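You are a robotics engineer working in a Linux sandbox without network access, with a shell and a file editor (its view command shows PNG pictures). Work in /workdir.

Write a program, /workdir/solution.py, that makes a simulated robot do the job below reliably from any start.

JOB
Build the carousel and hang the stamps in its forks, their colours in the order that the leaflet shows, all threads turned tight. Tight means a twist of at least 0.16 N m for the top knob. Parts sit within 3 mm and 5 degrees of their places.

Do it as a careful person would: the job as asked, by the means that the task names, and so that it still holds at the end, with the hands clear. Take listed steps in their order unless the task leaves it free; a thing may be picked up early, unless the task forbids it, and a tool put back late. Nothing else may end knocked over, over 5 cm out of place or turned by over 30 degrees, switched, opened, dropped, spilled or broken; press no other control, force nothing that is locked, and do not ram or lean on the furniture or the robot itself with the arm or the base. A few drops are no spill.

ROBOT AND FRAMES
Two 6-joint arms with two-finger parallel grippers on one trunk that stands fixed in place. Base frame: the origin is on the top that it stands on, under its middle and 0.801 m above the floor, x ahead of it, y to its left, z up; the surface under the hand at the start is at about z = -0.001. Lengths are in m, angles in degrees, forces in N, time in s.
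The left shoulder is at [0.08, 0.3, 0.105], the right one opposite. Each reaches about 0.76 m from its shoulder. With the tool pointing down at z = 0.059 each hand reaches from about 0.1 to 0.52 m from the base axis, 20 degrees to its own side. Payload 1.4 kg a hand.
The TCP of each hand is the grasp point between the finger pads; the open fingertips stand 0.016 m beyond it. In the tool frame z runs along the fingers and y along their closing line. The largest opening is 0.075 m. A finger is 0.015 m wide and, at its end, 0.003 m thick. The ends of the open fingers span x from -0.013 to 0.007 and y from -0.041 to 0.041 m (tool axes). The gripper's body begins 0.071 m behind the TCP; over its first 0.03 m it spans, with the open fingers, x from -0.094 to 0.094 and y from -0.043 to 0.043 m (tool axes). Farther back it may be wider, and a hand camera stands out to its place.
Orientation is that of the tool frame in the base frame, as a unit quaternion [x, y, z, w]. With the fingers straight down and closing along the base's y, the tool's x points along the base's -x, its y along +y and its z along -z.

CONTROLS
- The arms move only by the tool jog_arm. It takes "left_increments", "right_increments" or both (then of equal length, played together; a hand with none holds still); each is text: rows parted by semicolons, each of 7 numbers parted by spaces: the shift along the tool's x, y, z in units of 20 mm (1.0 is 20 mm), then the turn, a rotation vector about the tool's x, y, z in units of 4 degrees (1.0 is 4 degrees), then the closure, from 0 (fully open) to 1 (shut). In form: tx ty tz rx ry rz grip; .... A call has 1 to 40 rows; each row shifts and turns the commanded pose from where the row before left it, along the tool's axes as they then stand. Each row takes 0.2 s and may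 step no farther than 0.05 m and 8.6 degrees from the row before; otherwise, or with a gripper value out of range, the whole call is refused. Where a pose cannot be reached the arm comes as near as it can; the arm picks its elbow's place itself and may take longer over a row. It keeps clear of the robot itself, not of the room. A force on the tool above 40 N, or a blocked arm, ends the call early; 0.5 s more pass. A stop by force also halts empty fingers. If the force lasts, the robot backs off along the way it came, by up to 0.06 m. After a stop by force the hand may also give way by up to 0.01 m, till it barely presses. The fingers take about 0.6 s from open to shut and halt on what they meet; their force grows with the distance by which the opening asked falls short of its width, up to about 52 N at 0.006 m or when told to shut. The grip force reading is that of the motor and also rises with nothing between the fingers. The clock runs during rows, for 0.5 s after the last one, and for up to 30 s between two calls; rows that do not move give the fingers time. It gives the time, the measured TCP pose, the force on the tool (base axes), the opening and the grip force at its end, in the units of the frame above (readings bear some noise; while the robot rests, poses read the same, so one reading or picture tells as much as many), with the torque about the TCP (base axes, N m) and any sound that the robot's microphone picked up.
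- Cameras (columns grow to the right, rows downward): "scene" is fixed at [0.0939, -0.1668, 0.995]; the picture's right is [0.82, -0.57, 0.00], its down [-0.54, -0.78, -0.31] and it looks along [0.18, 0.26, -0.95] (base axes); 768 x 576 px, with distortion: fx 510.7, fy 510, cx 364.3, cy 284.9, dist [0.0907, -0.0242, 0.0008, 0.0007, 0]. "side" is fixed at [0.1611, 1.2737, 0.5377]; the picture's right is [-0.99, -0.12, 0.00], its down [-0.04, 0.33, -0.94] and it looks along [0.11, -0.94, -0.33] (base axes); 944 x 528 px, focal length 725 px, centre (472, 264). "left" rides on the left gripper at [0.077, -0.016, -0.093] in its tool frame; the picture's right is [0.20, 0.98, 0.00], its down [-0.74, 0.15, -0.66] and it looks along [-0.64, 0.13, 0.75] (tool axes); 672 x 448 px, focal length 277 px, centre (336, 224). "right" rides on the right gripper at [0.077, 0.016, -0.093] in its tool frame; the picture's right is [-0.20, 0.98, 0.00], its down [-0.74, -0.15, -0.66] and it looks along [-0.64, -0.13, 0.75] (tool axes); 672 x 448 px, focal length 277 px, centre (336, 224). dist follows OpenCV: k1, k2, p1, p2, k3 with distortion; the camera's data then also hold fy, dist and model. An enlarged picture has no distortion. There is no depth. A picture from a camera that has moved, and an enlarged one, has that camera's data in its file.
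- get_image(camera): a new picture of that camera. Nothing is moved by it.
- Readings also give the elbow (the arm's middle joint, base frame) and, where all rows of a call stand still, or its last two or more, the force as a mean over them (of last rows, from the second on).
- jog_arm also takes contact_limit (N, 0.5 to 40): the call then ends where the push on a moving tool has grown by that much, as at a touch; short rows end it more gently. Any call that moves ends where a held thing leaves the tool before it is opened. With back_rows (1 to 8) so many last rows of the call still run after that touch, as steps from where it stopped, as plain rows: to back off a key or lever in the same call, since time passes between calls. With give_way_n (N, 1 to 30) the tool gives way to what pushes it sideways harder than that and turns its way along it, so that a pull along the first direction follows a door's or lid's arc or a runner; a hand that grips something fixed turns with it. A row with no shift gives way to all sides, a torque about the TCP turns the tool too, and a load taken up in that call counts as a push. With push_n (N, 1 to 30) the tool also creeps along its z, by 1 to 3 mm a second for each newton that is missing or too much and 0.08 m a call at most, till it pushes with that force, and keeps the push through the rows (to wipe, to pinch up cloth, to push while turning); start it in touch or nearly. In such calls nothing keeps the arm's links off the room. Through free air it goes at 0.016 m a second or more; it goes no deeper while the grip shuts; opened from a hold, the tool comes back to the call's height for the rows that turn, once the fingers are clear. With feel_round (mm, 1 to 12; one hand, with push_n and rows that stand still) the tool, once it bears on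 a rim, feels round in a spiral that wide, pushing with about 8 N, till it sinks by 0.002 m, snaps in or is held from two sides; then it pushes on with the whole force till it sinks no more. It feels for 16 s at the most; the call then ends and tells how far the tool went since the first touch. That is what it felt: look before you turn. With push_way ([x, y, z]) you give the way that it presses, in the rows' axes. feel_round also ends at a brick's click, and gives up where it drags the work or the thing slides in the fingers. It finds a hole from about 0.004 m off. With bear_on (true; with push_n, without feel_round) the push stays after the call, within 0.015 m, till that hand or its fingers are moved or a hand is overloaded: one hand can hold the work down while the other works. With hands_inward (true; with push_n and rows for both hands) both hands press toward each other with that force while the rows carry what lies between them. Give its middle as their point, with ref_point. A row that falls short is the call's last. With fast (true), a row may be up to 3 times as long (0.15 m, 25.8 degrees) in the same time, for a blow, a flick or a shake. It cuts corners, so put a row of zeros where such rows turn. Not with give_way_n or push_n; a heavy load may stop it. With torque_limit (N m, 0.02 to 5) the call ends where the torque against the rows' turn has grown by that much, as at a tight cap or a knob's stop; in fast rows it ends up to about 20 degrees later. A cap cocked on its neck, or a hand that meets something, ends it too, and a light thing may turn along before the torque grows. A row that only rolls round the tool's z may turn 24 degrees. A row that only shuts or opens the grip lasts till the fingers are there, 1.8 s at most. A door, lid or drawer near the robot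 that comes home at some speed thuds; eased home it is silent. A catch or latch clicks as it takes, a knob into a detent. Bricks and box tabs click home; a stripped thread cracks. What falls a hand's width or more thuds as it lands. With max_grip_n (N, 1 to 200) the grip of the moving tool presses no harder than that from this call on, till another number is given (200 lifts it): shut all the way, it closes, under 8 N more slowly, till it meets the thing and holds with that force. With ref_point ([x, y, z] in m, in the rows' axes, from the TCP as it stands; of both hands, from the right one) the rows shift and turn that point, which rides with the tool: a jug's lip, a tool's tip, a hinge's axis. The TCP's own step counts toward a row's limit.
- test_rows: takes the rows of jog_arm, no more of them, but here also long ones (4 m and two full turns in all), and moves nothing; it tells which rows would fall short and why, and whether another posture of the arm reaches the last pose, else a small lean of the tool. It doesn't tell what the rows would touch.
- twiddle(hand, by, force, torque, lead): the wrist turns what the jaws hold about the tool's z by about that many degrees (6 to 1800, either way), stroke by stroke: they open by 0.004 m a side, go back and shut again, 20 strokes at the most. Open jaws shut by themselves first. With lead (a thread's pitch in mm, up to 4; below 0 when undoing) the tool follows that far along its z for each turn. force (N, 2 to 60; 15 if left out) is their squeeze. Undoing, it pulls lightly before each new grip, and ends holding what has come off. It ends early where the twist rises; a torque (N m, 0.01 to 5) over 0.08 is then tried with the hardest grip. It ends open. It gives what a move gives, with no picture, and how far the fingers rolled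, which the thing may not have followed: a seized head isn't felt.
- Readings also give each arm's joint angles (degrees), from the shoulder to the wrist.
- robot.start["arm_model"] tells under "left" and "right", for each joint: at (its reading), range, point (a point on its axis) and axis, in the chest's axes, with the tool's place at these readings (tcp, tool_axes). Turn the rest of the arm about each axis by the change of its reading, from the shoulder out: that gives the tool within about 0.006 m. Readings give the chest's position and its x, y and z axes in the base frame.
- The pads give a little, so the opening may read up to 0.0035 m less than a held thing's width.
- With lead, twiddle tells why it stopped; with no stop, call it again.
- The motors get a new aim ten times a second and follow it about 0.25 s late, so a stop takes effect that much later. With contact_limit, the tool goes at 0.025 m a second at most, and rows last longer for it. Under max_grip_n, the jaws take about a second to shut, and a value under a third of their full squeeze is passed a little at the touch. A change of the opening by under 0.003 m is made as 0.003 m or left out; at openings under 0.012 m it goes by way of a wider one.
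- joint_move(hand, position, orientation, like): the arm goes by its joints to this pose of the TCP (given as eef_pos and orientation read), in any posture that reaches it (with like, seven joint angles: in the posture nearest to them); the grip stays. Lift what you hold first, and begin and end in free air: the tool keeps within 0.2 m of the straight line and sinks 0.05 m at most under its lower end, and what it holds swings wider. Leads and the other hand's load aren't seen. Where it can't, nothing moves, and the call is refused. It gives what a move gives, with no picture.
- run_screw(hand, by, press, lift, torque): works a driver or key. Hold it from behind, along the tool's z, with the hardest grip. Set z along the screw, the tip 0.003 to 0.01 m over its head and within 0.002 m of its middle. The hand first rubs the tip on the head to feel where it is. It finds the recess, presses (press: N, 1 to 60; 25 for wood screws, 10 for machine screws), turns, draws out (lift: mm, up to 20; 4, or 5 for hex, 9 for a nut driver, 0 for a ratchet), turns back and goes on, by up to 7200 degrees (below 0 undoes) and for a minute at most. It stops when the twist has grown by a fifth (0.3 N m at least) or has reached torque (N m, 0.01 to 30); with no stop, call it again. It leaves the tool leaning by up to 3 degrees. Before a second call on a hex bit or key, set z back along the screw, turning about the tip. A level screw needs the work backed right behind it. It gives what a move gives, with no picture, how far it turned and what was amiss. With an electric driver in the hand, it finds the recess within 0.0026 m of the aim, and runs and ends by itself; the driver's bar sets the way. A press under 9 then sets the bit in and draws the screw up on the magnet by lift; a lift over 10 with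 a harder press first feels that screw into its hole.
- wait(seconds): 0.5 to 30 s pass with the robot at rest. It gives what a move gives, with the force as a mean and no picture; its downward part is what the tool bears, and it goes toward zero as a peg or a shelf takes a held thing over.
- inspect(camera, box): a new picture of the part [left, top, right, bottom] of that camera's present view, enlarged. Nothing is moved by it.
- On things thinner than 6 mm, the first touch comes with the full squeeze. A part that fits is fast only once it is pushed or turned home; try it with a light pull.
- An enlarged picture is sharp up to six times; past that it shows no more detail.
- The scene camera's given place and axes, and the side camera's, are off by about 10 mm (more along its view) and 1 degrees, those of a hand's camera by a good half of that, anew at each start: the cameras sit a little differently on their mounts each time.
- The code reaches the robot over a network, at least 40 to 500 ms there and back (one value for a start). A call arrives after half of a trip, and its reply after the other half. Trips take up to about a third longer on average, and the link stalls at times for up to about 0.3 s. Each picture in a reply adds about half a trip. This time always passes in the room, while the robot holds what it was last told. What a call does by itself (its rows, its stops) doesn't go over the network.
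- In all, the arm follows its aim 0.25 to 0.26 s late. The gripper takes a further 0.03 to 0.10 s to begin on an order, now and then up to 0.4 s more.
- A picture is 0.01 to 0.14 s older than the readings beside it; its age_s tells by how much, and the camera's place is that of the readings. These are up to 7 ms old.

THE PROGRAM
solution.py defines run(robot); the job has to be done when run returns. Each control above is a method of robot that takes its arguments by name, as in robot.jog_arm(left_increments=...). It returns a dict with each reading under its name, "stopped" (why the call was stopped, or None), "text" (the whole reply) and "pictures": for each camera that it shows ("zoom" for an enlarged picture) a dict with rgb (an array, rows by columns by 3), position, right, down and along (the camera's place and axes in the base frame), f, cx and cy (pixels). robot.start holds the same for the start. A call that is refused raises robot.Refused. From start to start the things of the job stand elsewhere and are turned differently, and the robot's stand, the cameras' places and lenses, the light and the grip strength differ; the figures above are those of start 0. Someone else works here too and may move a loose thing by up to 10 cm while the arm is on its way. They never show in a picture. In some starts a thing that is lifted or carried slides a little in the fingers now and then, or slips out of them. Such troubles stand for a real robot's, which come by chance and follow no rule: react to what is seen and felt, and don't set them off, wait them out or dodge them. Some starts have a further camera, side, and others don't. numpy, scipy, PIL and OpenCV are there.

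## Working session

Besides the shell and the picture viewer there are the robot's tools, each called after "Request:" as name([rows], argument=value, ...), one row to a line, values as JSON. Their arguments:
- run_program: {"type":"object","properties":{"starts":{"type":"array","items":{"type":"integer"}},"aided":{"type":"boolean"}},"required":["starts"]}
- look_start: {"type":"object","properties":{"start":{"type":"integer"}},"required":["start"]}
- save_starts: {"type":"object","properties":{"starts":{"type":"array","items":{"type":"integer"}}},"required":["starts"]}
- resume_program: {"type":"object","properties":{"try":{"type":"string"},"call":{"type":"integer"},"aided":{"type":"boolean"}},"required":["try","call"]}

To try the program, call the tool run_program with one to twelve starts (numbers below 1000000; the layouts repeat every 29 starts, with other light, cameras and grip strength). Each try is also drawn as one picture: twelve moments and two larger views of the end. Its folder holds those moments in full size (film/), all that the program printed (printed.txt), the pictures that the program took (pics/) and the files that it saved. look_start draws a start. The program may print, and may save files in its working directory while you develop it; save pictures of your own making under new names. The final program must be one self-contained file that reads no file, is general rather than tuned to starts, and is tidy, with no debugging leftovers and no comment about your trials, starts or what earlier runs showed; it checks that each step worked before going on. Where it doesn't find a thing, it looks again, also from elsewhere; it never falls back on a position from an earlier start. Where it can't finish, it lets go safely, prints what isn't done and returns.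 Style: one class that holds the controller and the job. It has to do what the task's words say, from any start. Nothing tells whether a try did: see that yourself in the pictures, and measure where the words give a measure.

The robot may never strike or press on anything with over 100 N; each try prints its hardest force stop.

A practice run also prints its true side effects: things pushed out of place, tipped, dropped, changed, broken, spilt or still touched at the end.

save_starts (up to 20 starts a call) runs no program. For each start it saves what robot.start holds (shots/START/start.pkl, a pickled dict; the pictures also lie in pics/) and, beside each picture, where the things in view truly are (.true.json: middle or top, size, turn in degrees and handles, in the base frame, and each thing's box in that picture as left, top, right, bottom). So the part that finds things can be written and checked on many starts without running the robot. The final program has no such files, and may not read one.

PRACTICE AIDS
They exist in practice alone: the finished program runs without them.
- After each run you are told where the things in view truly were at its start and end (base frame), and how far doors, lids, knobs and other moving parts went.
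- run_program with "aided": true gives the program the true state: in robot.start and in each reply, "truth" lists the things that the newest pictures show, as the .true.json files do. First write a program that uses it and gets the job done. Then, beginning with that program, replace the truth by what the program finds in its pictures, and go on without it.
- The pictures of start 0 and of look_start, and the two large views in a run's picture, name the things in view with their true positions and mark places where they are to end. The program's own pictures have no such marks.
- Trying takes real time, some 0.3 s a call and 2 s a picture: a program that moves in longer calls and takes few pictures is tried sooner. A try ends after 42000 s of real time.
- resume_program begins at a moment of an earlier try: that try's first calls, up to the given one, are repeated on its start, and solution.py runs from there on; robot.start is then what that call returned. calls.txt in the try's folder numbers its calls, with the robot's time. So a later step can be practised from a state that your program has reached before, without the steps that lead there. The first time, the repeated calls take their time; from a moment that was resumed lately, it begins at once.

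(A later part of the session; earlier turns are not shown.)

```bash
cd /workdir && ls && wc -l src/*.py && dev/S 035 2>&1 | head -150
```

```text
__pycache__
dev
pics
runs
shots
solution.py
src
start0
   299 src/00_head.py
   203 src/10_shapes.py
   196 src/20_vision.py
   324 src/22_search.py
   128 src/25_calib.py
   293 src/30_motion.py
   245 src/40_sense.py
   481 src/50_handle.py
   185 src/60_job.py
  2354 total
== runs/035_start64
  tea:r38 PUT@172 tub:l4 lar:l4  SLIP lar [286, -60, 43]@318 
  <318> Looking again: the large wheel slipped out of the fingers.
   lar:r28 
  <395> Looking again: the large wheel is not where it was.
   lar:r28 
  <475> Looking again: the large wheel is not where it was.
   unfound(large wheel) unfound(large wheel) unfound(large wheel) unfound(large wheel) unfound(large wheel) unfound(large wheel) unfound(large wheel) unfound(large wheel) unfound(large wheel) unfound(large wheel) 
  <569> Looking again: a large wheel is nowhere to be seen.
   unfound(large wheel) unfound(large wheel) unfound(large wheel) unfound(large wheel) unfound(large wheel) unfound(large wheel) unfound(large wheel) unfound(large wheel) unfound(large wheel) lar:r5 ora:l2 red:l2 yel:l6 ~90red:l9 bla:l3 blu:l4 ~60red:r8 gre:l3 tub:l1 sma:r2 kno:l4 tea:l3 pin:l9 ~90tea:l15 pur:l4 ~90pur:l15 whi:l4 (shows green stamp None [0.59]) 
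  <1635> The carousel is built and filled.
   END n1648 t1990 c199 434 MB
== runs/035_start66
  tub:r22 
  <417> Looking again: the tube lies askew in the fingers.
    SLIP tub [108, -354, 45]@418 
  <418> Looking again: the tube slipped out of the fingers.
   tub:r19 PUT@778 tub:l11 PUT@880 tub:l4 lar:r4 ora:l2  SLIP ora [404, 257, 47]@1040 
  <1040> Looking again: the orange stamp slipped out of the fingers.
   unfound(white stamp) ora:l2 red:l4 yel:l6 ~90ora:r10 bla:l5 blu:l5 ~60red:r8 gre:l4 tub:r2  SLIP tub [223, -395, 46]@1358 
  <1358> Looking again: the tube slipped out of the fingers.
   unfound(white stamp) unfound(tube) unfound(tube) unfound(tube) unfound(tube) unfound(tube) unfound(tube) unfound(tube) tub:r7 PUT@1486 tub:r1 sma:r1 
  <1595> Looking again: the small wheel is not where it was.
   unfound(white stamp) kno:r8 PUT@1667 sma:r4 kno:r1 pin:l2 ~60pin:l9 tea:l3 ~90pin:r11 pur:l3 ~90tea:r10 whi:l3 
  <2148> Looking again: the white stamp is not where it was.
   (shows green stamp None [0.73]) unfound(white stamp) unfound(white stamp) unfound(white stamp) whi:l16 stop@2226(stopped in row 1 (left hand): the force on the tool passed its limit at 42 N (the ) 
  <2226> Looking again: the hand met something on its way to the white stamp.
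   (shows green stamp None [0.26]) unfound(white stamp) unfound(white stamp) unfound(white stamp) whi:l18 stop@2302(stopped in row 1 (left hand): the force on the tool passed its limit at 45 N (the ) 
  <2302> Looking again: the hand met something on its way to the white stamp.
   (shows green stamp None [0.27]) unfound(white stamp) unfound(white stamp) unfound(white stamp) whi:l19 stop@2380(stopped in row 1 (left hand): the force on the tool passed its limit at 45 N (the ) 
  <2380> Looking again: the hand met something on its way to the white stamp.
   (shows green stamp None [0.37]) unfound(white stamp) unfound(white stamp) unfound(white stamp) whi:l22 stop@2453(stopped in row 4 (left hand): the force on the tool passed its limit at 52 N (the ) 
  <2453> Looking again: the hand met something on its way to the white stamp.
   (shows green stamp None [0.23]) unfound(white stamp) unfound(white stamp) unfound(white stamp) whi:l10  SLIP whi [424, 334, 56]@2516 
  <2516> Looking again: the white stamp slipped out of the fingers.
   (shows green stamp None [0.27]) whi:l24 (shows green stamp None [0.82]) 
  <2569> The carousel is built and filled.
   END n2580 t2241 c393 481 MB
== runs/035_start68
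  tub:l4  SLIP tub [225, -166, 46]@193 
  <193> Looking again: the tube slipped out of the fingers.
   tub:l4 lar:l5 stop@329(stopped in row 5 (left hand): the held thing left the tool; the commanded pose is ) 
  <329> Looking again: the large wheel slipped out of the fingers.
   lar:l5 bla:l2 blu:l2 red:l6 gre:l7 ~90blu:l10 yel:l3 ora:l8 tub:r0 sma:l4 kno:r7 pur:l2 ~60pur:l10 whi:l3  SLIP whi [417, 409, 155]@1089 thud@1090 
  <1090> Looking again: the white stamp slipped out of the fingers.
   whi:l9 PUT@1163 whi:r7 PUT@1196 whi:l6 ~90whi:l15 pin:l4 ~90whi:r15 whi:r8 tea:l5 
  <1392> The carousel is built and filled.
   END n1403 t1813 c205 443 MB
== runs/035_start70
  tub:r4 lar:l4  SLIP lar [317, -7, 216]@254 thud@255 
  <255> Looking again: the large wheel slipped out of the fingers.
   lar:l5 
  <372> Looking again: the large wheel sticks on the rod.
   bla:l2 blu:l4 red:l5 ~90blu:l8 gre:l3 yel:l4  SLIP yel [380, 468, 44]@632 
  <632> Looking again: the yellow stamp slipped out of the fingers.
   yel:l5 ~90blu:r10 ora:l3  SLIP ora [417, 372, 46]@740 
  <740> Looking again: the orange stamp slipped out of the fingers.
   ora:l4 tub:l1 sma:r2 kno:l1 pin:l2 whi:l4  SLIP whi [260, 41, 236]@1195 thud@1196 
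  <1196> Looking again: the white stamp slipped out of the fingers.
   whi:r4 PUT@1255 tea:l7 PUT@1287 whi:r2 ~60pin:l8 tea:l3 ~90pin:r12 pur:l5 (shows red stamp None [0.74]) 
  <1468> The carousel is built and filled.
   END n1479 t2016 c202 442 MB
== runs/035_start92
  kno:l16 PUT@206 tub:l4 lar:l4 gre:l2 yel:l3 ora:l5  SLIP ora [352, 498, 46]@464 
  <464> Looking again: the orange stamp slipped out of the fingers.
   ora:l14 PUT@589 ora:r9 PUT@637 blu:l6 ~-90gre:l9 bla:l4 ~-90bla:l9 red:l3  SLIP red [288, 452, 46]@875 
  <875> Looking again: the red stamp slipped out of the fingers.
   unfound(red stamp) unfound(red stamp) red:l15 PUT@964 red:r12 PUT@1005 ora:r3 red:r4 tub:l5 PUT@1288 tub:l1 
  <1367> Looking again: the tube did not go over the rod.
   sma:l1 kno:l2 whi:l2 ~60whi:l9 pin:l2 ~-60whi:l9 ~-60whi:l11 pur:l3  SLIP pur [214, 498, 45]@1924 
  <1924> Looking again: the purple stamp slipped out of the fingers.
   (shows blue stamp None [0.65]) (shows black stamp None [0.72]) pur:l16 PUT@1973 
  <1986> Looking again: the purple stamp did not stay where it was put.
   (shows blue stamp None [0.65]) (shows black stamp None [0.72]) pur:r8 PUT@2032 pur:r8 ~-60pur:l10 tea:l6  SLIP tea [215, 354, 45]@2166 
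  <2166> Looking again: the teal stamp slipped out of the fingers.
   tea:l10 PUT@2213 tea:r3 
  <2267> The carousel is built and filled.
   END n2278 t2878 c268 431 MB
```

```bash
cd /workdir && cat src/00_head.py src/10_shapes.py
```

```text
"""Build the stamp carousel and hang the stamps in the order that the leaflet shows.

The program calibrates its cameras and arms against each other, finds the parts
with the scene camera, reads the leaflet and then takes the leaflet's steps in
order. Every grasp and every fit is guided and checked by matching the parts'
outlines in the pictures of the two hand cameras.

Lengths are in metres and angles in degrees; the shapes are drawn in millimetres.
A pose is a 4 x 4 matrix in the base frame.
"""
import re
from collections import Counter
from contextlib import contextmanager, suppress
from functools import lru_cache, partial
from itertools import combinations, product
from types import SimpleNamespace as Record

import cv2
import numpy as np
from numpy.linalg import inv, norm
from scipy.optimize import linear_sum_assignment
from scipy.sparse.csgraph import dijkstra
from scipy.spatial import ConvexHull, cKDTree
from scipy.spatial.distance import cdist
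from scipy.spatial.transform import Rotation

MM = 0.001
X, Y, UP = np.eye(3)

# The robot.
SIDE = {"left": 1, "right": -1}
OTHER = {"left": "right", "right": "left"}
JOINT_RANGE = np.array([[-148, 148], [-88, 118], [28, 175], [-88, 88], [2, 178], [-118, 118]])
UPPER_ARM, FOREARM, FOREARM_BEND, WRIST = 0.264, 0.2523, 13.76, 0.0741
TOOL_SIDE, TOOL_LENGTH = 0.044, 0.1663
STIFFNESS = np.array([5, 5, 5, 0.24, 0.24, 0.24])  # N m for each degree
FULL_OPENING, IDLE_OPENING = 0.075, 0.046
SPREAD, NARROW, RELEASE = 0.016, 0.01, 0.009
FINGERTIPS = np.array([0.002, 0, 0.012])
SCENE_DOUBT = [0.012] * 3 + [1] * 3
HAND_DOUBT = [0.006] * 3 + [0.6] * 3 + [1, 1, 1, 3, 3, 3] + [0.004] * 3 + [0.3] * 3
SAG = [0, 1, 0, 0, 0, 0]
JOINT_PLAY = [0.07, 0.07, 0.07, 0.12, 0.12, 0.2]
VIEW_DOUBT = [0.0015] * 3 + [0.25] * 3
PARKING = ((132, 0.45, 0.22, 30), (80, 0.33, 0.22, 28))
CARRYING = (62, 0.33, 0.22, 28)
OUTLOOKS = ((0.2, 0.19, 14), (0.22, 0.28, 36))
MARGIN, FINGER_LEEWAY = 0.015, 0.004
WAYPOINTS = ((0.2, 0.2, 25), (0.24, 0.3, 48), (0.3, 0.34, 62))

# The kit.
BOARD, PEGS = 0.008, 0.026
BOSS, SHOULDER, ROD_TOP = 0.022, 0.194, 0.207
TUBE, HUB, PLATE = 0.068, 0.018, 0.0026
UNDER_HEAD = 0.0484
ROCKING, RIGHTING = 2.2, 15
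PITCH, TIGHT = 0.00125, 0.16
PARTS = [("large wheel", "bottle green"), ("small wheel", "bottle green"), ("tube", "steel"),
         ("tube", "steel"), ("knob", "black")]
STACK = {"tube": TUBE, "large wheel": HUB, "small wheel": HUB, "knob": 0}
STEPS = (["tube", "large wheel"] + ["large stamp"] * 6 + ["tube", "small wheel", "knob"]
         + ["small stamp"] * 4)
FORKS = {"large wheel": 6, "small wheel": 4}
FORK_RADIUS = {"large wheel": 0.072, "small wheel": 0.041}
STAMP_PAINTS = {"red": (165, 56, 48), "orange": (205, 112, 48), "yellow": (208, 172, 56),
                "green": (70, 122, 72), "blue": (60, 90, 142), "black": (48, 45, 43),
                "white": (212, 204, 198), "purple": (100, 72, 124), "teal": (62, 130, 130),
                "pink": (210, 142, 152)}
PAINTS = {**STAMP_PAINTS, "bottle green": (45, 62, 48), "steel": (140, 138, 138),
          "bore": (40, 33, 26)}
GREYS = ("black", "white", "steel")
WOOD, PAPER = (180, 150, 112), (215, 212, 196)

# For each kind of thing: the turn after which it looks the same, the height and radius of the
# spot by which it is first noticed, and the ways in which it lies when it has fallen over.
KINDS = {
    "foot": Record(period=0, spot=0.012, radius=0.05, sure=0.47, falls=[]),
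    "tube": Record(period=0, spot=0.065, radius=0.008, sure=0.5, falls=[(X, 90)]),
    "knob": Record(period=0, spot=0.022, radius=0.015, sure=0.62, falls=[(X, 71), (X, 90), (X, 180)]),
    "large wheel": Record(period=60, spot=0.009, radius=0.045, sure=0.55, falls=[(X, 180)]),
    "small wheel": Record(period=90, spot=0.009, radius=0.045, sure=0.55, falls=[(X, 180)]),
    "large stamp": Record(period=180, spot=0.057, radius=0.012, sure=0.5, falls=[(X, 88), (Y, 100)]),
    "small stamp": Record(period=180, spot=0.057, radius=0.012, sure=0.5, falls=[(X, 88), (Y, 92.5)]),
}

# How each kind is held: the height on it and its width there, the place of that point in the
# tool's frame, and the tool's tilts, the best first.
STEEP, SHALLOW = (14, 0, -14), (0, 0, 0.008)
GRIPS = {
    "tube": Record(height=0.057, width=0.018, point=(0, 0, 0.004), tilts=(57, 50, 42, 28)),
    "knob": Record(height=0.023, width=0.0296, point=(-0.001, 0, 0.004), tilts=(40, 30, 47)),
    "large wheel": Record(height=0.0145, width=0.024, point=(0.001, 0, 0.007), tilts=(42, 35, 28)),
    "small wheel": Record(height=0.0145, width=0.024, point=(0.001, 0, 0.007), tilts=(35, 42, 28)),
    "large stamp": Record(height=0.0595, width=0.024, point=SHALLOW, tilts=(28, 38, 48)),
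    "small stamp": Record(height=0.0595, width=0.024, point=SHALLOW, tilts=(38, 28, 48)),
}
OTHER_HEIGHTS = {"tube": [0.04], "large stamp": [0.056, 0.01], "small stamp": [0.056, 0.01]}
LYING_TILTS = (-27, 40, -23, 32, -14, 14, 0)
LYING_TURNS = (0, 12, -12, 24, -24, 36, -36, 48, -48)
WIGGLES = ((-0.5, 0), (-1.5, 0), (0.5, 0), (-0.7, 1), (-0.7, -1), (-2.5, 0), (-1.8, 1.2), (-1.8, -1.2),
           (0.6, 1.2), (0.6, -1.2), (1.5, 0))
RAISED, SEATED = 0.009, -0.001
PATIENCE = 16

# The pictures.
FAINT_EDGE, EDGE_DOUBT = 0.025, 0.00015
DIRECTIONS = 12
SEEN, CLEARLY_SEEN = 0.42, 0.62
DEPTHS = (0, -0.006, 0.006)
MATCH_DOUBT = [0.0001] * 3 + [0.1] * 3
PLAY_ON_ROD = [0.0002] * 3 + [1, 1, 100]
RESTING = [0.006] * 3 + [0.7, 0.7, 6]


# ---------------------------------------------------------------------- poses

def unit(v):
    v = np.asarray(v, float)
    return v / np.maximum(norm(v, axis=-1, keepdims=True), 1e-12)


def wrap(angle, period=360):
    return (angle + period / 2) % period - period / 2


def bearing(v):
    return np.degrees(np.arctan2(v[1], v[0]))


def heading(angle):
    return np.array([np.cos(np.radians(angle)), np.sin(np.radians(angle)), 0])


def shift(v):
    pose = np.eye(4)
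    pose[:3, 3] = v
    return pose


def turn(axis, angle, about=(0, 0, 0)):
    """A turn about an axis through a point."""
    pose = np.eye(4)
    pose[:3, :3] = cv2.Rodrigues(unit(axis) * np.radians(angle))[0]
    pose[:3, 3] = about - pose[:3, :3] @ about
    return pose


def apply(pose, points):
    return np.asarray(points) @ pose[:3, :3].T + pose[:3, 3]


def nudge(pose, step):
    """The pose shifted by step[:3] and turned on the spot by the rotation vector step[3:]."""
    return shift(step[:3]) @ turn(step[3:], norm(step[3:]), pose[:3, 3]) @ pose


def offset(pose, goal):
    """The step by which nudge takes the pose to the goal."""
    spin = Rotation.from_matrix(goal[:3, :3] @ pose[:3, :3].T).as_rotvec(degrees=True)
    return np.r_[goal[:3, 3] - pose[:3, 3], spin]


def leverage(arm):
    """The matrix that turns a small step of a body into that of a point so far from it."""
    matrix = np.eye(6)
    matrix[:3, 3:] = np.radians(np.cross(np.eye(3), arm)).T
    return matrix


def lean(pose):
    return np.degrees(np.arccos(np.clip(pose[2, 2], -1, 1)))


def is_lying(pose):
    return 40 < lean(pose) < 140


def is_aslant(pose):
    return 4 < lean(pose) < 176


def upright(pose):
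    """The pose turned by the shortest way till its z points up."""
    return turn(np.cross(pose[:3, 2], UP), lean(pose), pose[:3, 3]) @ pose


def tool_pose(point, facing, tilt, roll=0):
    """The tool at a point, facing a bearing, its fingers raised by tilt from straight down."""
    return shift(point) @ turn(UP, facing) @ turn(Y, 180 - tilt) @ turn(UP, roll)


def withdrawn(tool, back, up):
    """The tool, or each of an array of tools, moved level against the way it faces, and up."""
    moved = tool.copy()
    moved[..., :3, 3] += back * unit(np.cross(UP, tool[..., :3, 1])) + up * UP
    return moved


def obliqueness(tools, entries):
    """The cost of tools that do not face the way in from a level entry, and so see it badly."""
    ways = unit(entries * (1, 1, 0))
    aslant = norm(ways, axis=-1) - (unit(np.cross(UP, tools[..., :3, 1])) * ways).sum(-1)
    return np.where(aslant < 1.2, 4 * aslant + 10 * aslant ** 2, np.inf)


def table_goal(pose, cost, back=0.01):
    return Record(pose=pose, cost=cost, spin=0, entry=0.04 * UP, exit=(back, 0.04))


def picking_path(tool):
    """The tool's poses for a grasp: hovering over all that stands, before the thing and at it."""
    before = tool @ shift(-0.024 * UP)
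    return [shift(np.clip(0.14 - before[2, 3], 0.01, 0.06) * UP) @ before, before, tool]


# ----------------------------------------------------------------- kinematics

def arm_base(hand):
    return np.array([0.06, 0.3 * SIDE[hand], 0.105])


def arm_frames(hand, joints):
    """The frame at each joint, with the tool's pose last, and the joints' axes."""
    side, pose, frames, axes = SIDE[hand], shift(arm_base(hand)), [], []
    links = [(-side * UP, 0.02 * X), (Y, UPPER_ARM * UP),
             (Y, apply(turn(Y, -FOREARM_BEND), FOREARM * UP)), (Y, WRIST * UP),
             (-side * X, 0 * X), (-side * UP, TOOL_SIDE * X + TOOL_LENGTH * UP)]
    for (axis, link), angle in zip(links, joints - np.array([0, 0, 0, 0, 90, 0])):
        pose = pose @ turn(axis, angle)
        frames.append(pose)
        axes.append(pose[:3, :3] @ axis)
        pose = pose @ shift(link)
    return np.array(frames + [pose]), np.array(axes)


def arm_joints(hand, pose):
    """The six joint angles that bring the tool to a pose, or to each of an array of poses."""
    side = SIDE[hand]
    wrist = (shift(-arm_base(hand)) @ pose @ (-TOOL_SIDE, 0, -TOOL_LENGTH, 1)).T
    swing = np.arctan2(wrist[1], wrist[0])
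    x, y, up = np.swapaxes(pose.T[:3, :3], 0, 1)
    out, left = x * np.cos(swing) + y * np.sin(swing), y * np.cos(swing) - x * np.sin(swing)
    pitch, yaw = np.arctan2(out[2], -up[2]), np.arcsin(np.clip(left[2], -1, 1))
    reach = np.hypot(wrist[0], wrist[1]) - 0.02 - WRIST * np.sin(pitch)
    height = wrist[2] + WRIST * np.cos(pitch)
    fold = (reach ** 2 + height ** 2 - UPPER_ARM ** 2 - FOREARM ** 2) / (2 * UPPER_ARM * FOREARM)
    bend = np.arccos(np.clip(fold, -1, 1))
    shoulder = np.arctan2(reach, height) - np.arctan2(FOREARM * np.sin(bend),
                                                      UPPER_ARM + FOREARM * np.cos(bend))
    elbow = bend + np.radians(FOREARM_BEND)
    back = -out * np.cos(pitch) - up * np.sin(pitch)
    return wrap(np.degrees([-side * swing, shoulder, elbow, np.pi - pitch - shoulder - elbow,
                            np.pi / 2 + side * yaw, side * np.arctan2(back[1], back[0])])).T


def joint_margin(joints):
    return np.minimum(joints - JOINT_RANGE[:, 0], JOINT_RANGE[:, 1] - joints).min(-1)


def strain(joints, leeway=0):
    """How awkward a posture is; without bound where it is out of the joints' range."""
    margin = np.minimum(joint_margin(joints), (joints[..., 2] - JOINT_RANGE[2, 0]) / 2.5) + leeway
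    terms = [np.maximum(joints[..., 1] - 15, 0) / 25, (joints[..., 4] - 90) / 60, joints[..., 5] / 100,
             np.maximum(14 - margin, 0) / 6]
    return np.where(margin > 5, np.square(terms).sum(0), np.inf)


def posture(hand, outward, reach, height, tilt):
    """The joints with the arm swung outward by an angle and the tool so far out, up and tilted."""
    way = outward * SIDE[hand]
    place = arm_base(hand) * (1, 1, 0) + reach * heading(way) + height * UP
    return arm_joints(hand, tool_pose(place, way, tilt))


def parked(hand):
    return posture(hand, *PARKING[0])


def pressing(hand, joints, force):
    """The aim at which the soft joints stay in a posture and press straight down with a force."""
    frames, axes = arm_frames(hand, joints)
    return joints - force * np.cross(axes, frames[-1, :3, 3] - frames[:6, :3, 3])[:, 2] / STIFFNESS


def travel(start, end):
    """About how far the hand moves from one posture to another."""
    return norm(np.radians(end - start) * (0.35, 0.4, 0.35, 0.25, 0.17, 0.12), axis=-1)


def steps_through(hand, postures):
    """The tool's steps, each in its own axes, from posture to posture."""
    poses = [arm_frames(hand, joints)[0][-1] for joints in postures]
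    return np.array([offset(np.eye(4), inv(a) @ b) for a, b in zip(poses, poses[1:])])


def increments(hand, steps, opening):
    """The steps as the argument that jog_arm and test_rows take."""
    rows = [(*step[:3] / 0.02, *step[3:] / 4, 1 - opening / FULL_OPENING) for step in steps]
    return {hand + "_increments": "; ".join(" ".join(f"{value:.5f}" for value in row) for row in rows)}


# --------------------------------------------------------------------- shapes

def lathe(*profile, sides=32):
    """The corners of a round solid, from pairs of radius and height."""
    ring = np.array([heading(angle) for angle in np.arange(sides) * 360 / sides])
    return np.vstack([radius * ring + height * UP for radius, height in profile])


def prism(corners, low, high):
    return np.array([(x, y, z) for x, y in corners for z in (low, high)], float)


def block(xs, ys, zs):
    return np.array(list(product(xs, ys, zs)), float)


def wheel_solids(name):
    yield lathe((12, 0), (12, 18)), True
    yield lathe((4.3, 17), (4.3, 18.15)), False
    r = FORK_RADIUS[name] / MM
    fork = [block((9, r - 11), (-5, 5), (0.3, 2.6)), block((r - 12, r - 5.7), (-11, 11), (0.3, 2.6))]
    tine = prism([(r - 7, 5.5), (r + 12, 5.5), (r + 16, 9.5), (r + 16, 11), (r - 7, 11)], 0.3, 2.6)
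    lip = block((r + 12, r + 16), (8, 11), (2, 4.6))
    fork += [part * (1, side, 1) for part in (tine, lip) for side in (1, -1)]
    for index, corners in product(range(FORKS[name]), fork):
        yield apply(turn(UP, index * 360 / FORKS[name]), corners), True


def solids_of(kind):
    """The convex solids of a kind of body, and whether each has its colour.

    The kinds 1 and -1 are the two fingers. The sheen is a tube that lies on the work top, which
    its flanks mirror. The column is the foot with both tubes on it, and the sweep is
    the room that the finished carousel takes.
    """
    if kind in FORKS:
        return list(wheel_solids(kind))
    if kind == "foot":
        return [(lathe((60, 0), (60, 6), (20, 15), sides=64), True),
                (lathe((20, 14.5), (12, 22)), True),
                (lathe((4, 20), (4, 194.3)), False),
                (lathe((3.75, 194), (3.75, 205.6), (2.5, 207)), False)]
    if kind == "column":
        return solids_of("foot") + [(lathe((9, 22), (9, 176)), False)]
    if kind == "sweep":
        return [(lathe((90, 40), (90, 112), (55, 200), (15, 228)), False)]
    if kind in ("tube", "sheen"):
        return [(lathe((9, 0), (9, 68), sides=32 if kind == "tube" else 72), True),
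                (lathe((4.3, -0.15), (4.3, 68.15)), False)]
    if kind == "knob":
        return [(lathe((9, 0), (9, 15)), True),
                (lathe((9.3, 14.3), (14.8, 17), (14.8, 28), (9, 33)), True)]
    if kind in (1, -1):
        return finger_solids(kind, 0)
    if kind == "open jaws":
        return finger_solids(1, 37.5) + finger_solids(-1, 37.5)
    if kind == "palm":
        return [(block((-92, 5), (-43, 43), (-92, -61)), False),
                (lathe((29, -200), (29, -90), sides=12) - 44 * X, False)]
    half = {"large stamp": 19.9, "small stamp": 13.9}[kind]
    return [(block((1 - half, half - 1), (-9, 9), (0, 4)), False),
            (block((-half, half), (-9.9, 9.9), (3, 17)), False),
            (lathe((6.5, 17.15), (4.5, 21.7), sides=20), True),
            (lathe((4.5, 20), (4.5, 49), sides=20), True),
            (lathe((11.2, 48.4), (11.9, 52.7), (11.9, 62), (8.5, 66.8), (4.5, 68), sides=24), True)]


def finger_solids(side, gap):
    """One finger in the tool's frame, its pad so far from the middle."""
    tip = [(-4, 0, 13.7), (6.9, 0, 13.7), (-4, 2.2, 13.7), (6.9, 2.2, 13.7)]
    knuckle = [(-32.6, 0.7, -14.3), (6.7, 0.7, -14.3), (-32.6, 7, -14.3), (6.7, 7.5, -14.3)]
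    middle = [(-46, 1, -26), (6.6, 1, -26), (-46, 11, -26), (6.6, 12, -26)]
    root = [(-93, 1.5, -42), (-93, 12, -42), (-93, 1.5, -62), (-93, 24, -62),
            (6.4, 1.8, -62), (6.4, 24, -54), (6.4, 24, -62)]
    return [((corners + gap * Y) * (1, side, 1), False)
            for corners in (tip + knuckle, knuckle + middle, middle + root)]


def hull_edges(hull):
    """Short pieces of a solid's edges: middle, run and the normals of the two faces."""
    pieces = []
    for face, corner in product(range(len(hull.simplices)), range(3)):
        other = hull.neighbors[face, corner]
        normals = hull.equations[[face, other], :3]
        if other > face and normals[0] @ normals[1] < 0.99999:
            start, end = hull.points[np.delete(hull.simplices[face], corner)]
            count = int(np.ceil(norm(end - start) / (1.5 * MM)))
            run = (end - start) / count
            pieces += [(start + run * (k + 0.5), run, *normals) for k in range(count)]
    return np.array(pieces)


def hull_skin(hull):
    """Points spread over a solid's faces, with their normals."""
    faces = hull.points[hull.simplices]
    areas = norm(np.cross(faces[:, 1] - faces[:, 0], faces[:, 2] - faces[:, 0]), axis=1) / 2
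    chosen = spread_over(areas, int(areas.sum() / (2 * MM) ** 2) + 1)
    mix = np.random.default_rng(0).dirichlet((1, 1, 1), len(chosen))
    return np.stack([(faces[chosen] * mix[:, :, None]).sum(1), hull.equations[chosen, :3]], 1)


def spread_over(weights, count):
    """So many indices, each as often as its weight asks."""
    total = np.cumsum(weights)
    return np.searchsorted(total, (np.arange(count) + 0.5) * total[-1] / count)


def thinned(points, spacing):
    return points[np.unique(np.round(points / spacing), axis=0, return_index=True)[1]]


@lru_cache(maxsize=None)
def shape_of(kind):
    """The solids, edges, painted skin and point cloud of a kind of body."""
    drawn = solids_of(kind)
    hulls = [ConvexHull(corners * MM) for corners, _ in drawn]
    solids = [Record(planes=np.unique(hull.equations.round(6), axis=0), middle=hull.points.mean(0),
                     size=norm(hull.points - hull.points.mean(0), axis=1).max()) for hull in hulls]

    def exposed(samples, own):
        for solid in solids:
            if solid is not own:
                depth = (samples[:, 0] @ solid.planes[:, :3].T + solid.planes[:, 3]).max(1)
                samples = samples[depth > 0.1 * MM]
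        return samples

    edges = np.vstack([exposed(hull_edges(hull), own) for hull, own in zip(hulls, solids)])
    skins = [exposed(hull_skin(hull), own) for hull, own in zip(hulls, solids)]
    skin = np.vstack(skins)
    painted = np.repeat([coloured for _, coloured in drawn], [len(part) for part in skins])
    cloud = thinned(np.vstack([edges[:, 0], skin[:, 0]]), 3 * MM)
    middle = (cloud.min(0) + cloud.max(0)) / 2
    return Record(solids=solids, edges=edges, skin=skin[painted], cloud=cloud, middle=middle,
                  size=norm(cloud - middle, axis=1).max(),
                  sharp=(edges[:, 2] * edges[:, 3]).sum(1) < 0.5)


def guise(kind, pose):
    """The kind of body as which a loose thing shows."""
    return "sheen" if kind == "tube" and is_lying(pose) else kind


def span(kind, grasp):
    """How far apart the fingers have to be to pass a thing that lies so in the tool's frame."""
    x, y, z = apply(grasp, shape_of(kind).cloud).T
    return 2 * np.abs(y[(z < 0.014) & (x < 0.009) & (x > z - 0.02)]).max()


def grips_for(kind, pose):
    """The grips for a thing that stands or lies so: the usual one, then those for cramped places."""
    usual = GRIPS[kind]
    if not is_lying(pose):
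        return [Record(height=usual.height, width=usual.width, point=point, tilts=tilts, spread=spread)
                for point, tilts, spread in ((usual.point, (*usual.tilts, *STEEP), SPREAD),
                                             (0.0095 * UP, (*usual.tilts, 21, 56, *STEEP), NARROW))]
    cloud, across = shape_of(kind).cloud, unit(np.cross(pose[:3, 2], UP)) @ pose[:3, :3]
    return [Record(height=height, width=np.ptp(cloud[np.abs(cloud[:, 2] - height) < 0.003] @ across),
                   point=SHALLOW, tilts=LYING_TILTS, spread=spread)
            for height in [usual.height] + OTHER_HEIGHTS.get(kind, []) for spread in (SPREAD, NARROW)]


def grasps_for(kind, pose, grip):
    """The ways to take a grip: cost, opening, the tool's pose and the thing's pose in the tool."""
    poses, ways = [pose] + [pose @ turn(X, 180, TUBE / 2 * UP)] * (kind == "tube"), []
    for pose in poses if is_lying(pose) else [min(poses, key=lean)]:
        facings, slant = [(0, facing) for facing in range(0, 360, 10)], np.eye(4)
        if is_lying(pose):
            facings = [(abs(angle) / 5, bearing(pose[:3, 2]) + end + angle)
                       for end in (0, 180) for angle in LYING_TURNS]
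        elif kind in FORKS:
            spoke, period = bearing(-pose[:3, 0]), KINDS[kind].period
            facings = [(max(24 - abs(wrap(facing - spoke, period)), 0) / 5, facing) for _, facing in facings]
            slant = turn(np.cross(UP, pose[:3, 2]), wrap(lean(pose), 180))
        for (cost, facing), (rank, tilt) in product(facings, enumerate(grip.tilts)):
            tool = shift(apply(pose, grip.height * UP)) @ slant @ tool_pose(0, facing, tilt) @ inv(shift(grip.point))
            excess = max(span(kind, inv(tool) @ pose) - grip.width, 0) * is_lying(pose)
            opening = grip.width + grip.spread + 0.8 * excess
            if excess < 1.5 * grip.spread and opening < FULL_OPENING:
                ways.append((cost + 0.7 * rank + excess / 0.003, opening, tool, inv(tool) @ pose))
    return ways


def gripper_bodies(tool, opening):
    """The palm and the fingers, as pairs of kind and pose."""
    return [("palm", tool)] + [(side, tool @ shift(side * opening / 2 * Y)) for side in (1, -1)]


def hidden(points, eye, kind, pose, margin):
    """Which of the points a body, grown by the margin, hides from the eye."""
    points, eye = apply(inv(pose), points), apply(inv(pose), eye)
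    rays, covered = unit(points - eye), np.zeros(len(points), bool)
    for solid in shape_of(kind).solids:
        way = solid.middle - eye
        near = ~covered & (way @ way - (rays @ way) ** 2 < (solid.size + abs(margin)) ** 2)
        if near.any():
            here = points[near] @ solid.planes[:, :3].T + solid.planes[:, 3] - margin
            there = solid.planes[:, :3] @ eye + solid.planes[:, 3] - margin
            crossing = here / (here - there + 1e-15)
            covered[near] = (np.where(here > there, crossing, 0).max(1)
                             < np.where(here < there, crossing, 1).min(1))
    return covered
```

```bash
cd /workdir && cat src/20_vision.py
```

```text
# ------------------------------------------------------------------- pictures

def picture_pose(picture):
    pose = shift(picture["position"])
    axes = np.column_stack([picture["right"], picture["down"], picture["along"]])
    pose[:3, :3] = Rotation.from_matrix(axes).as_matrix()
    return pose


def view_of(picture, pose):
    """A picture together with the camera's pose that is believed to be true."""
    return Record(rgb=picture["rgb"], f=picture["f"], pose=pose, eye=pose[:3, 3],
                  centre=np.array([picture["cx"], picture["cy"]]),
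                  size=np.array(picture["rgb"].shape[1::-1]))


def project(view, points):
    local = (points - view.eye) @ view.pose[:3, :3]
    return view.centre + view.f * local[..., :2] / np.maximum(local[..., 2:], 1e-4)


def rays_of(view, pixels):
    flat = (np.asarray(pixels) - view.centre) / view.f
    return unit(np.concatenate([flat, np.ones_like(flat[..., :1])], -1)) @ view.pose[:3, :3].T


def on_level(view, pixels, height):
    """Where the pixels' rays meet a level plane."""
    rays = rays_of(view, pixels)
    return view.eye + rays * (height - view.eye[2]) / np.minimum(rays[..., 2:], -1e-3)


def in_frame(view, pixels, border=3):
    return ((pixels > border) & (pixels < view.size - border)).all(-1)


def sample(image, pixels):
    """The image's values at a grid of pixel places."""
    return cv2.remap(image, (pixels - 0.5).astype(np.float32), None, cv2.INTER_LINEAR)


def edge_contrast(tensor, angle):
    """The contrast of edges whose normal lies within some 20 degrees of the angle (radians)."""
    along = tensor[0] * np.float32(np.cos(2 * angle)) + tensor[1] * np.float32(np.sin(2 * angle))
    return np.sqrt(np.maximum(along - 0.7 * tensor[2], 0) / 0.3)


def edge_weight(contrast):
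    return contrast ** 2 / (contrast ** 2 + FAINT_EDGE ** 2)


def hue_of(tones):
    return tones - tones.mean(-1, keepdims=True)


def edge_maps(view, kind):
    """The view's colour gradients, and coarse maps of its edges of each direction.

    For the sheen only changes of hue count, as it is full of highlights and lies among shadows.
    """
    hues, scale = kind == "sheen", MM * view.f / view.distance
    if hues not in view.edges:
        logs, blur = np.log(view.rgb.astype(np.float32) + 25), max(0.9, 0.5 * scale * hues)
        logs = cv2.GaussianBlur(2 * hue_of(logs) if hues else logs, (0, 0), blur)
        gx, gy = (cv2.Scharr(logs, -1, *order, scale=blur / 28.8) for order in ((1, 0), (0, 1)))
        tensor = [term @ np.ones(3, np.float32)
                  for term in (gx * gx - gy * gy, 2 * gx * gy, gx * gx + gy * gy)]
        cell = int(np.clip(round(0.6 * scale), 2, 6))
        kernel = np.ones((2 * cell - 1,) * 2, np.uint8)
        maps = [cv2.dilate(edge_contrast(tensor, angle), kernel)[::cell, ::cell]
                for angle in np.arange(DIRECTIONS) * np.pi / DIRECTIONS]
        coarse = [np.pad(cv2.GaussianBlur(edge_weight(part), (0, 0), 1), 1) for part in maps]
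        view.edges[hues] = Record(tensor=np.dstack(tensor), cell=cell, coarse=np.array(coarse))
    return view.edges[hues]


def mirrored_rise(sight, normals, up):
    """How steeply the line of sight goes on upward from mirroring faces."""
    return unit(2 * (normals * sight).sum(-1, keepdims=True) * normals - sight) @ up


def outline(view, kind, pose, screens=(), count=240, above=-1):
    """Evenly spaced points of a body's visible edges, with their pixels and normals there."""
    shape, eye = shape_of(kind), apply(inv(pose), view.eye)
    sight = eye - shape.edges[:, 0]
    facing = np.einsum("nij,nj->ni", shape.edges[:, 2:], sight) > 0
    drawn = (facing[:, 0] != facing[:, 1]) | (facing[:, 0] & shape.sharp)
    if kind == "sheen":
        shines = facing & (mirrored_rise(sight[:, None], shape.edges[:, 2:], pose[2, :3]) > -0.06)
        drawn = (shines[:, 0] != shines[:, 1]) | (drawn & (norm(shape.edges[:, 0, :2], axis=1) < 0.005))
    edges = shape.edges[drawn & (shape.edges[:, 0, 2] > above)]
    points = apply(pose, edges[:, 0])
    pixels = project(view, points)
    runs = project(view, apply(pose, edges[:, 0] + edges[:, 1])) - pixels
    seen = np.flatnonzero(in_frame(view, pixels))
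    if len(seen):
        seen = seen[spread_over(norm(runs[seen], axis=1), count)]
    for body, margin in [((kind, pose), -0.12 * MM)] + [(body, 0.8 * MM) for body in screens]:
        seen = seen[~hidden(points[seen], view.eye, *body, margin)]
    return points[seen], pixels[seen], unit(runs[seen, ::-1] * (1, -1))


def best_shift(edges, pixels, normals, parallax, reach):
    """The shift, of reach pixels at most, that lays an outline best on the edges, and its score."""
    steps = np.arange(-int(reach / edges.cell), int(reach / edges.cell) + 1)
    way = np.round(np.arctan2(normals[:, 1], normals[:, 0]) * DIRECTIONS / np.pi).astype(int)
    cells = np.round((pixels.T[..., None] - 0.5) / edges.cell + np.outer(parallax, steps)).astype(int) + 1
    rows = np.clip(cells[1], 0, edges.coarse.shape[1] - 1)
    columns = np.clip(cells[0], 0, edges.coarse.shape[2] - 1)
    scores = edges.coarse[way[:, None, None] % DIRECTIONS, rows[:, :, None], columns[:, None]].mean(0)
    scores *= 1 - 0.1 * (steps[:, None] ** 2 + steps ** 2) / (steps[-1] + 1) ** 2
    row, column = np.unravel_index(scores.argmax(), scores.shape)
    return edges.cell * steps[[column, row]], scores.max()


def nearest_edges(edges, pixels, normals, tolerance):
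    """How far along each normal the likeliest edge lies, and how clear it is."""
    steps = np.arange(-int(2.5 * tolerance) - 2, int(2.5 * tolerance) + 3)
    tensor = sample(edges.tensor, pixels[:, None] + normals[:, None] * steps[:, None])
    contrast = edge_contrast(np.moveaxis(tensor, 2, 0), np.arctan2(normals[:, 1:], normals[:, :1]))
    before, here, after = contrast[:, :-2], contrast[:, 1:-1], contrast[:, 2:]
    peaks = here * ((here > before) & (here >= after))
    merit = edge_weight(peaks) * peaks ** 0.3 * np.exp(-0.5 * (steps[1:-1] / tolerance) ** 2)
    best = np.arange(len(pixels)), merit.argmax(1)
    fraction = (after - before)[best] / (2 * (2 * here - before - after)[best] + 1e-9)
    return steps[1:-1][best[1]] + np.clip(fraction, -0.5, 0.5), edge_weight(peaks[best])


def rough_match(view, kind, pose, screens, reach, above=-1):
    """The pose shifted across the line of sight onto the picture's edges, after its score."""
    points, pixels, normals = outline(view, kind, pose, screens, 130, above)
    if len(points) < 12:
        return 0, pose
    depths = (points - view.eye) @ view.pose[:3, 2]
    metres = depths.mean() / view.f
    moved, score = best_shift(edge_maps(view, kind), pixels, normals, depths.mean() / depths, reach / metres)
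    return score, shift(view.pose[:3, :2] @ moved * metres) @ pose


def fine_match(view, kind, pose, screens, doubt, pivot, above=-1):
    """Fit a body's pose to the edges.

    The pose may change by about the six values of doubt, turning about the body's point pivot.
    The result holds the pose, the share of the outline that was found, and the weight (inverse
    covariance) of what the picture tells about the pose at the pivot.
    """
    first = frame = pose @ shift(pivot)
    prior = np.diag(1 / np.square(doubt))
    for width in np.maximum((1.5, 1.2, 0.8, 0.6, 0.4, 0.3, 0.3), 0.6 * (kind == "sheen")):
        points, pixels, normals = outline(view, kind, pose, screens, 300, above)
        if len(points) < 25:
            return Record(pose=pose, score=0, weight=np.zeros((6, 6)))
        local = (points - view.eye) @ view.pose[:3, :3]
        scale = view.f / local[:, 2].mean()
        tolerance = max(width * MM * scale, 3 * width)
        gaps, clear = nearest_edges(edge_maps(view, kind), pixels, normals, tolerance)
        pull = np.c_[normals, -(normals * local[:, :2]).sum(1) / local[:, 2]]
        pull = (pull * view.f / local[:, 2:]) @ view.pose[:3, :3].T
        slopes = np.c_[pull, np.radians(np.cross(points - frame[:3, 3], pull))]
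        trust = clear / (1 + (gaps / tolerance) ** 2) ** 2
        weight = slopes.T @ (slopes * trust[:, None]) * 60 / len(points) / tolerance ** 2
        wish = slopes.T @ (trust * gaps) * 60 / len(points) / tolerance ** 2
        frame = nudge(frame, np.linalg.solve(weight + prior, wish + prior @ offset(frame, first)))
        pose = frame @ shift(-pivot)
    score = np.mean(clear * np.exp(-0.5 * (gaps / tolerance) ** 2))
    girth = np.sqrt(np.mean(((pixels - pixels.mean(0)) * normals).sum(1) ** 2)) / scale
    deeper = np.r_[(points.mean(0) - view.eye) * EDGE_DOUBT / max(girth, MM), 0, 0, 0]
    weight = weight - np.outer(weight @ deeper, weight @ deeper) / (1 + deeper @ weight @ deeper)
    return Record(pose=pose, score=score, weight=weight)


def best_first(matches):
    return sorted(matches, key=lambda match: -match.score)


def shaken(view, kind, match, screens, doubt, pivot):
    """The best of a match and of those fitted anew from small shifts in its unsure directions."""
    rng = np.random.default_rng(0)
    for _ in range(12):
        step = rng.multivariate_normal(np.zeros(6), inv(match.weight / 40 + np.diag(1 / np.square(doubt))))
        guess = nudge(match.pose @ shift(pivot), step) @ shift(-pivot)
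        match = best_first([match, fine_match(view, kind, guess, screens, doubt, pivot)])[0]
    return match


def best_match(view, kind, poses, screens, doubt, pivot):
    """The best match that is reached from the first of the poses or from near one of them."""
    def merit(match):
        return match.score - (norm(apply(match.pose, pivot) - apply(poses[0], pivot)) / 0.06) ** 2

    guesses = [rough_match(view, kind, pose, screens, 0.011) for pose in poses]
    starts = poses[:1] + [guess for _, guess in sorted(guesses, key=lambda pair: -pair[0])[:4]]
    match = max((fine_match(view, kind, start, screens, doubt, pivot) for start in starts), key=merit)
    return shaken(view, kind, match, screens, doubt, pivot) if kind in FORKS else match
```

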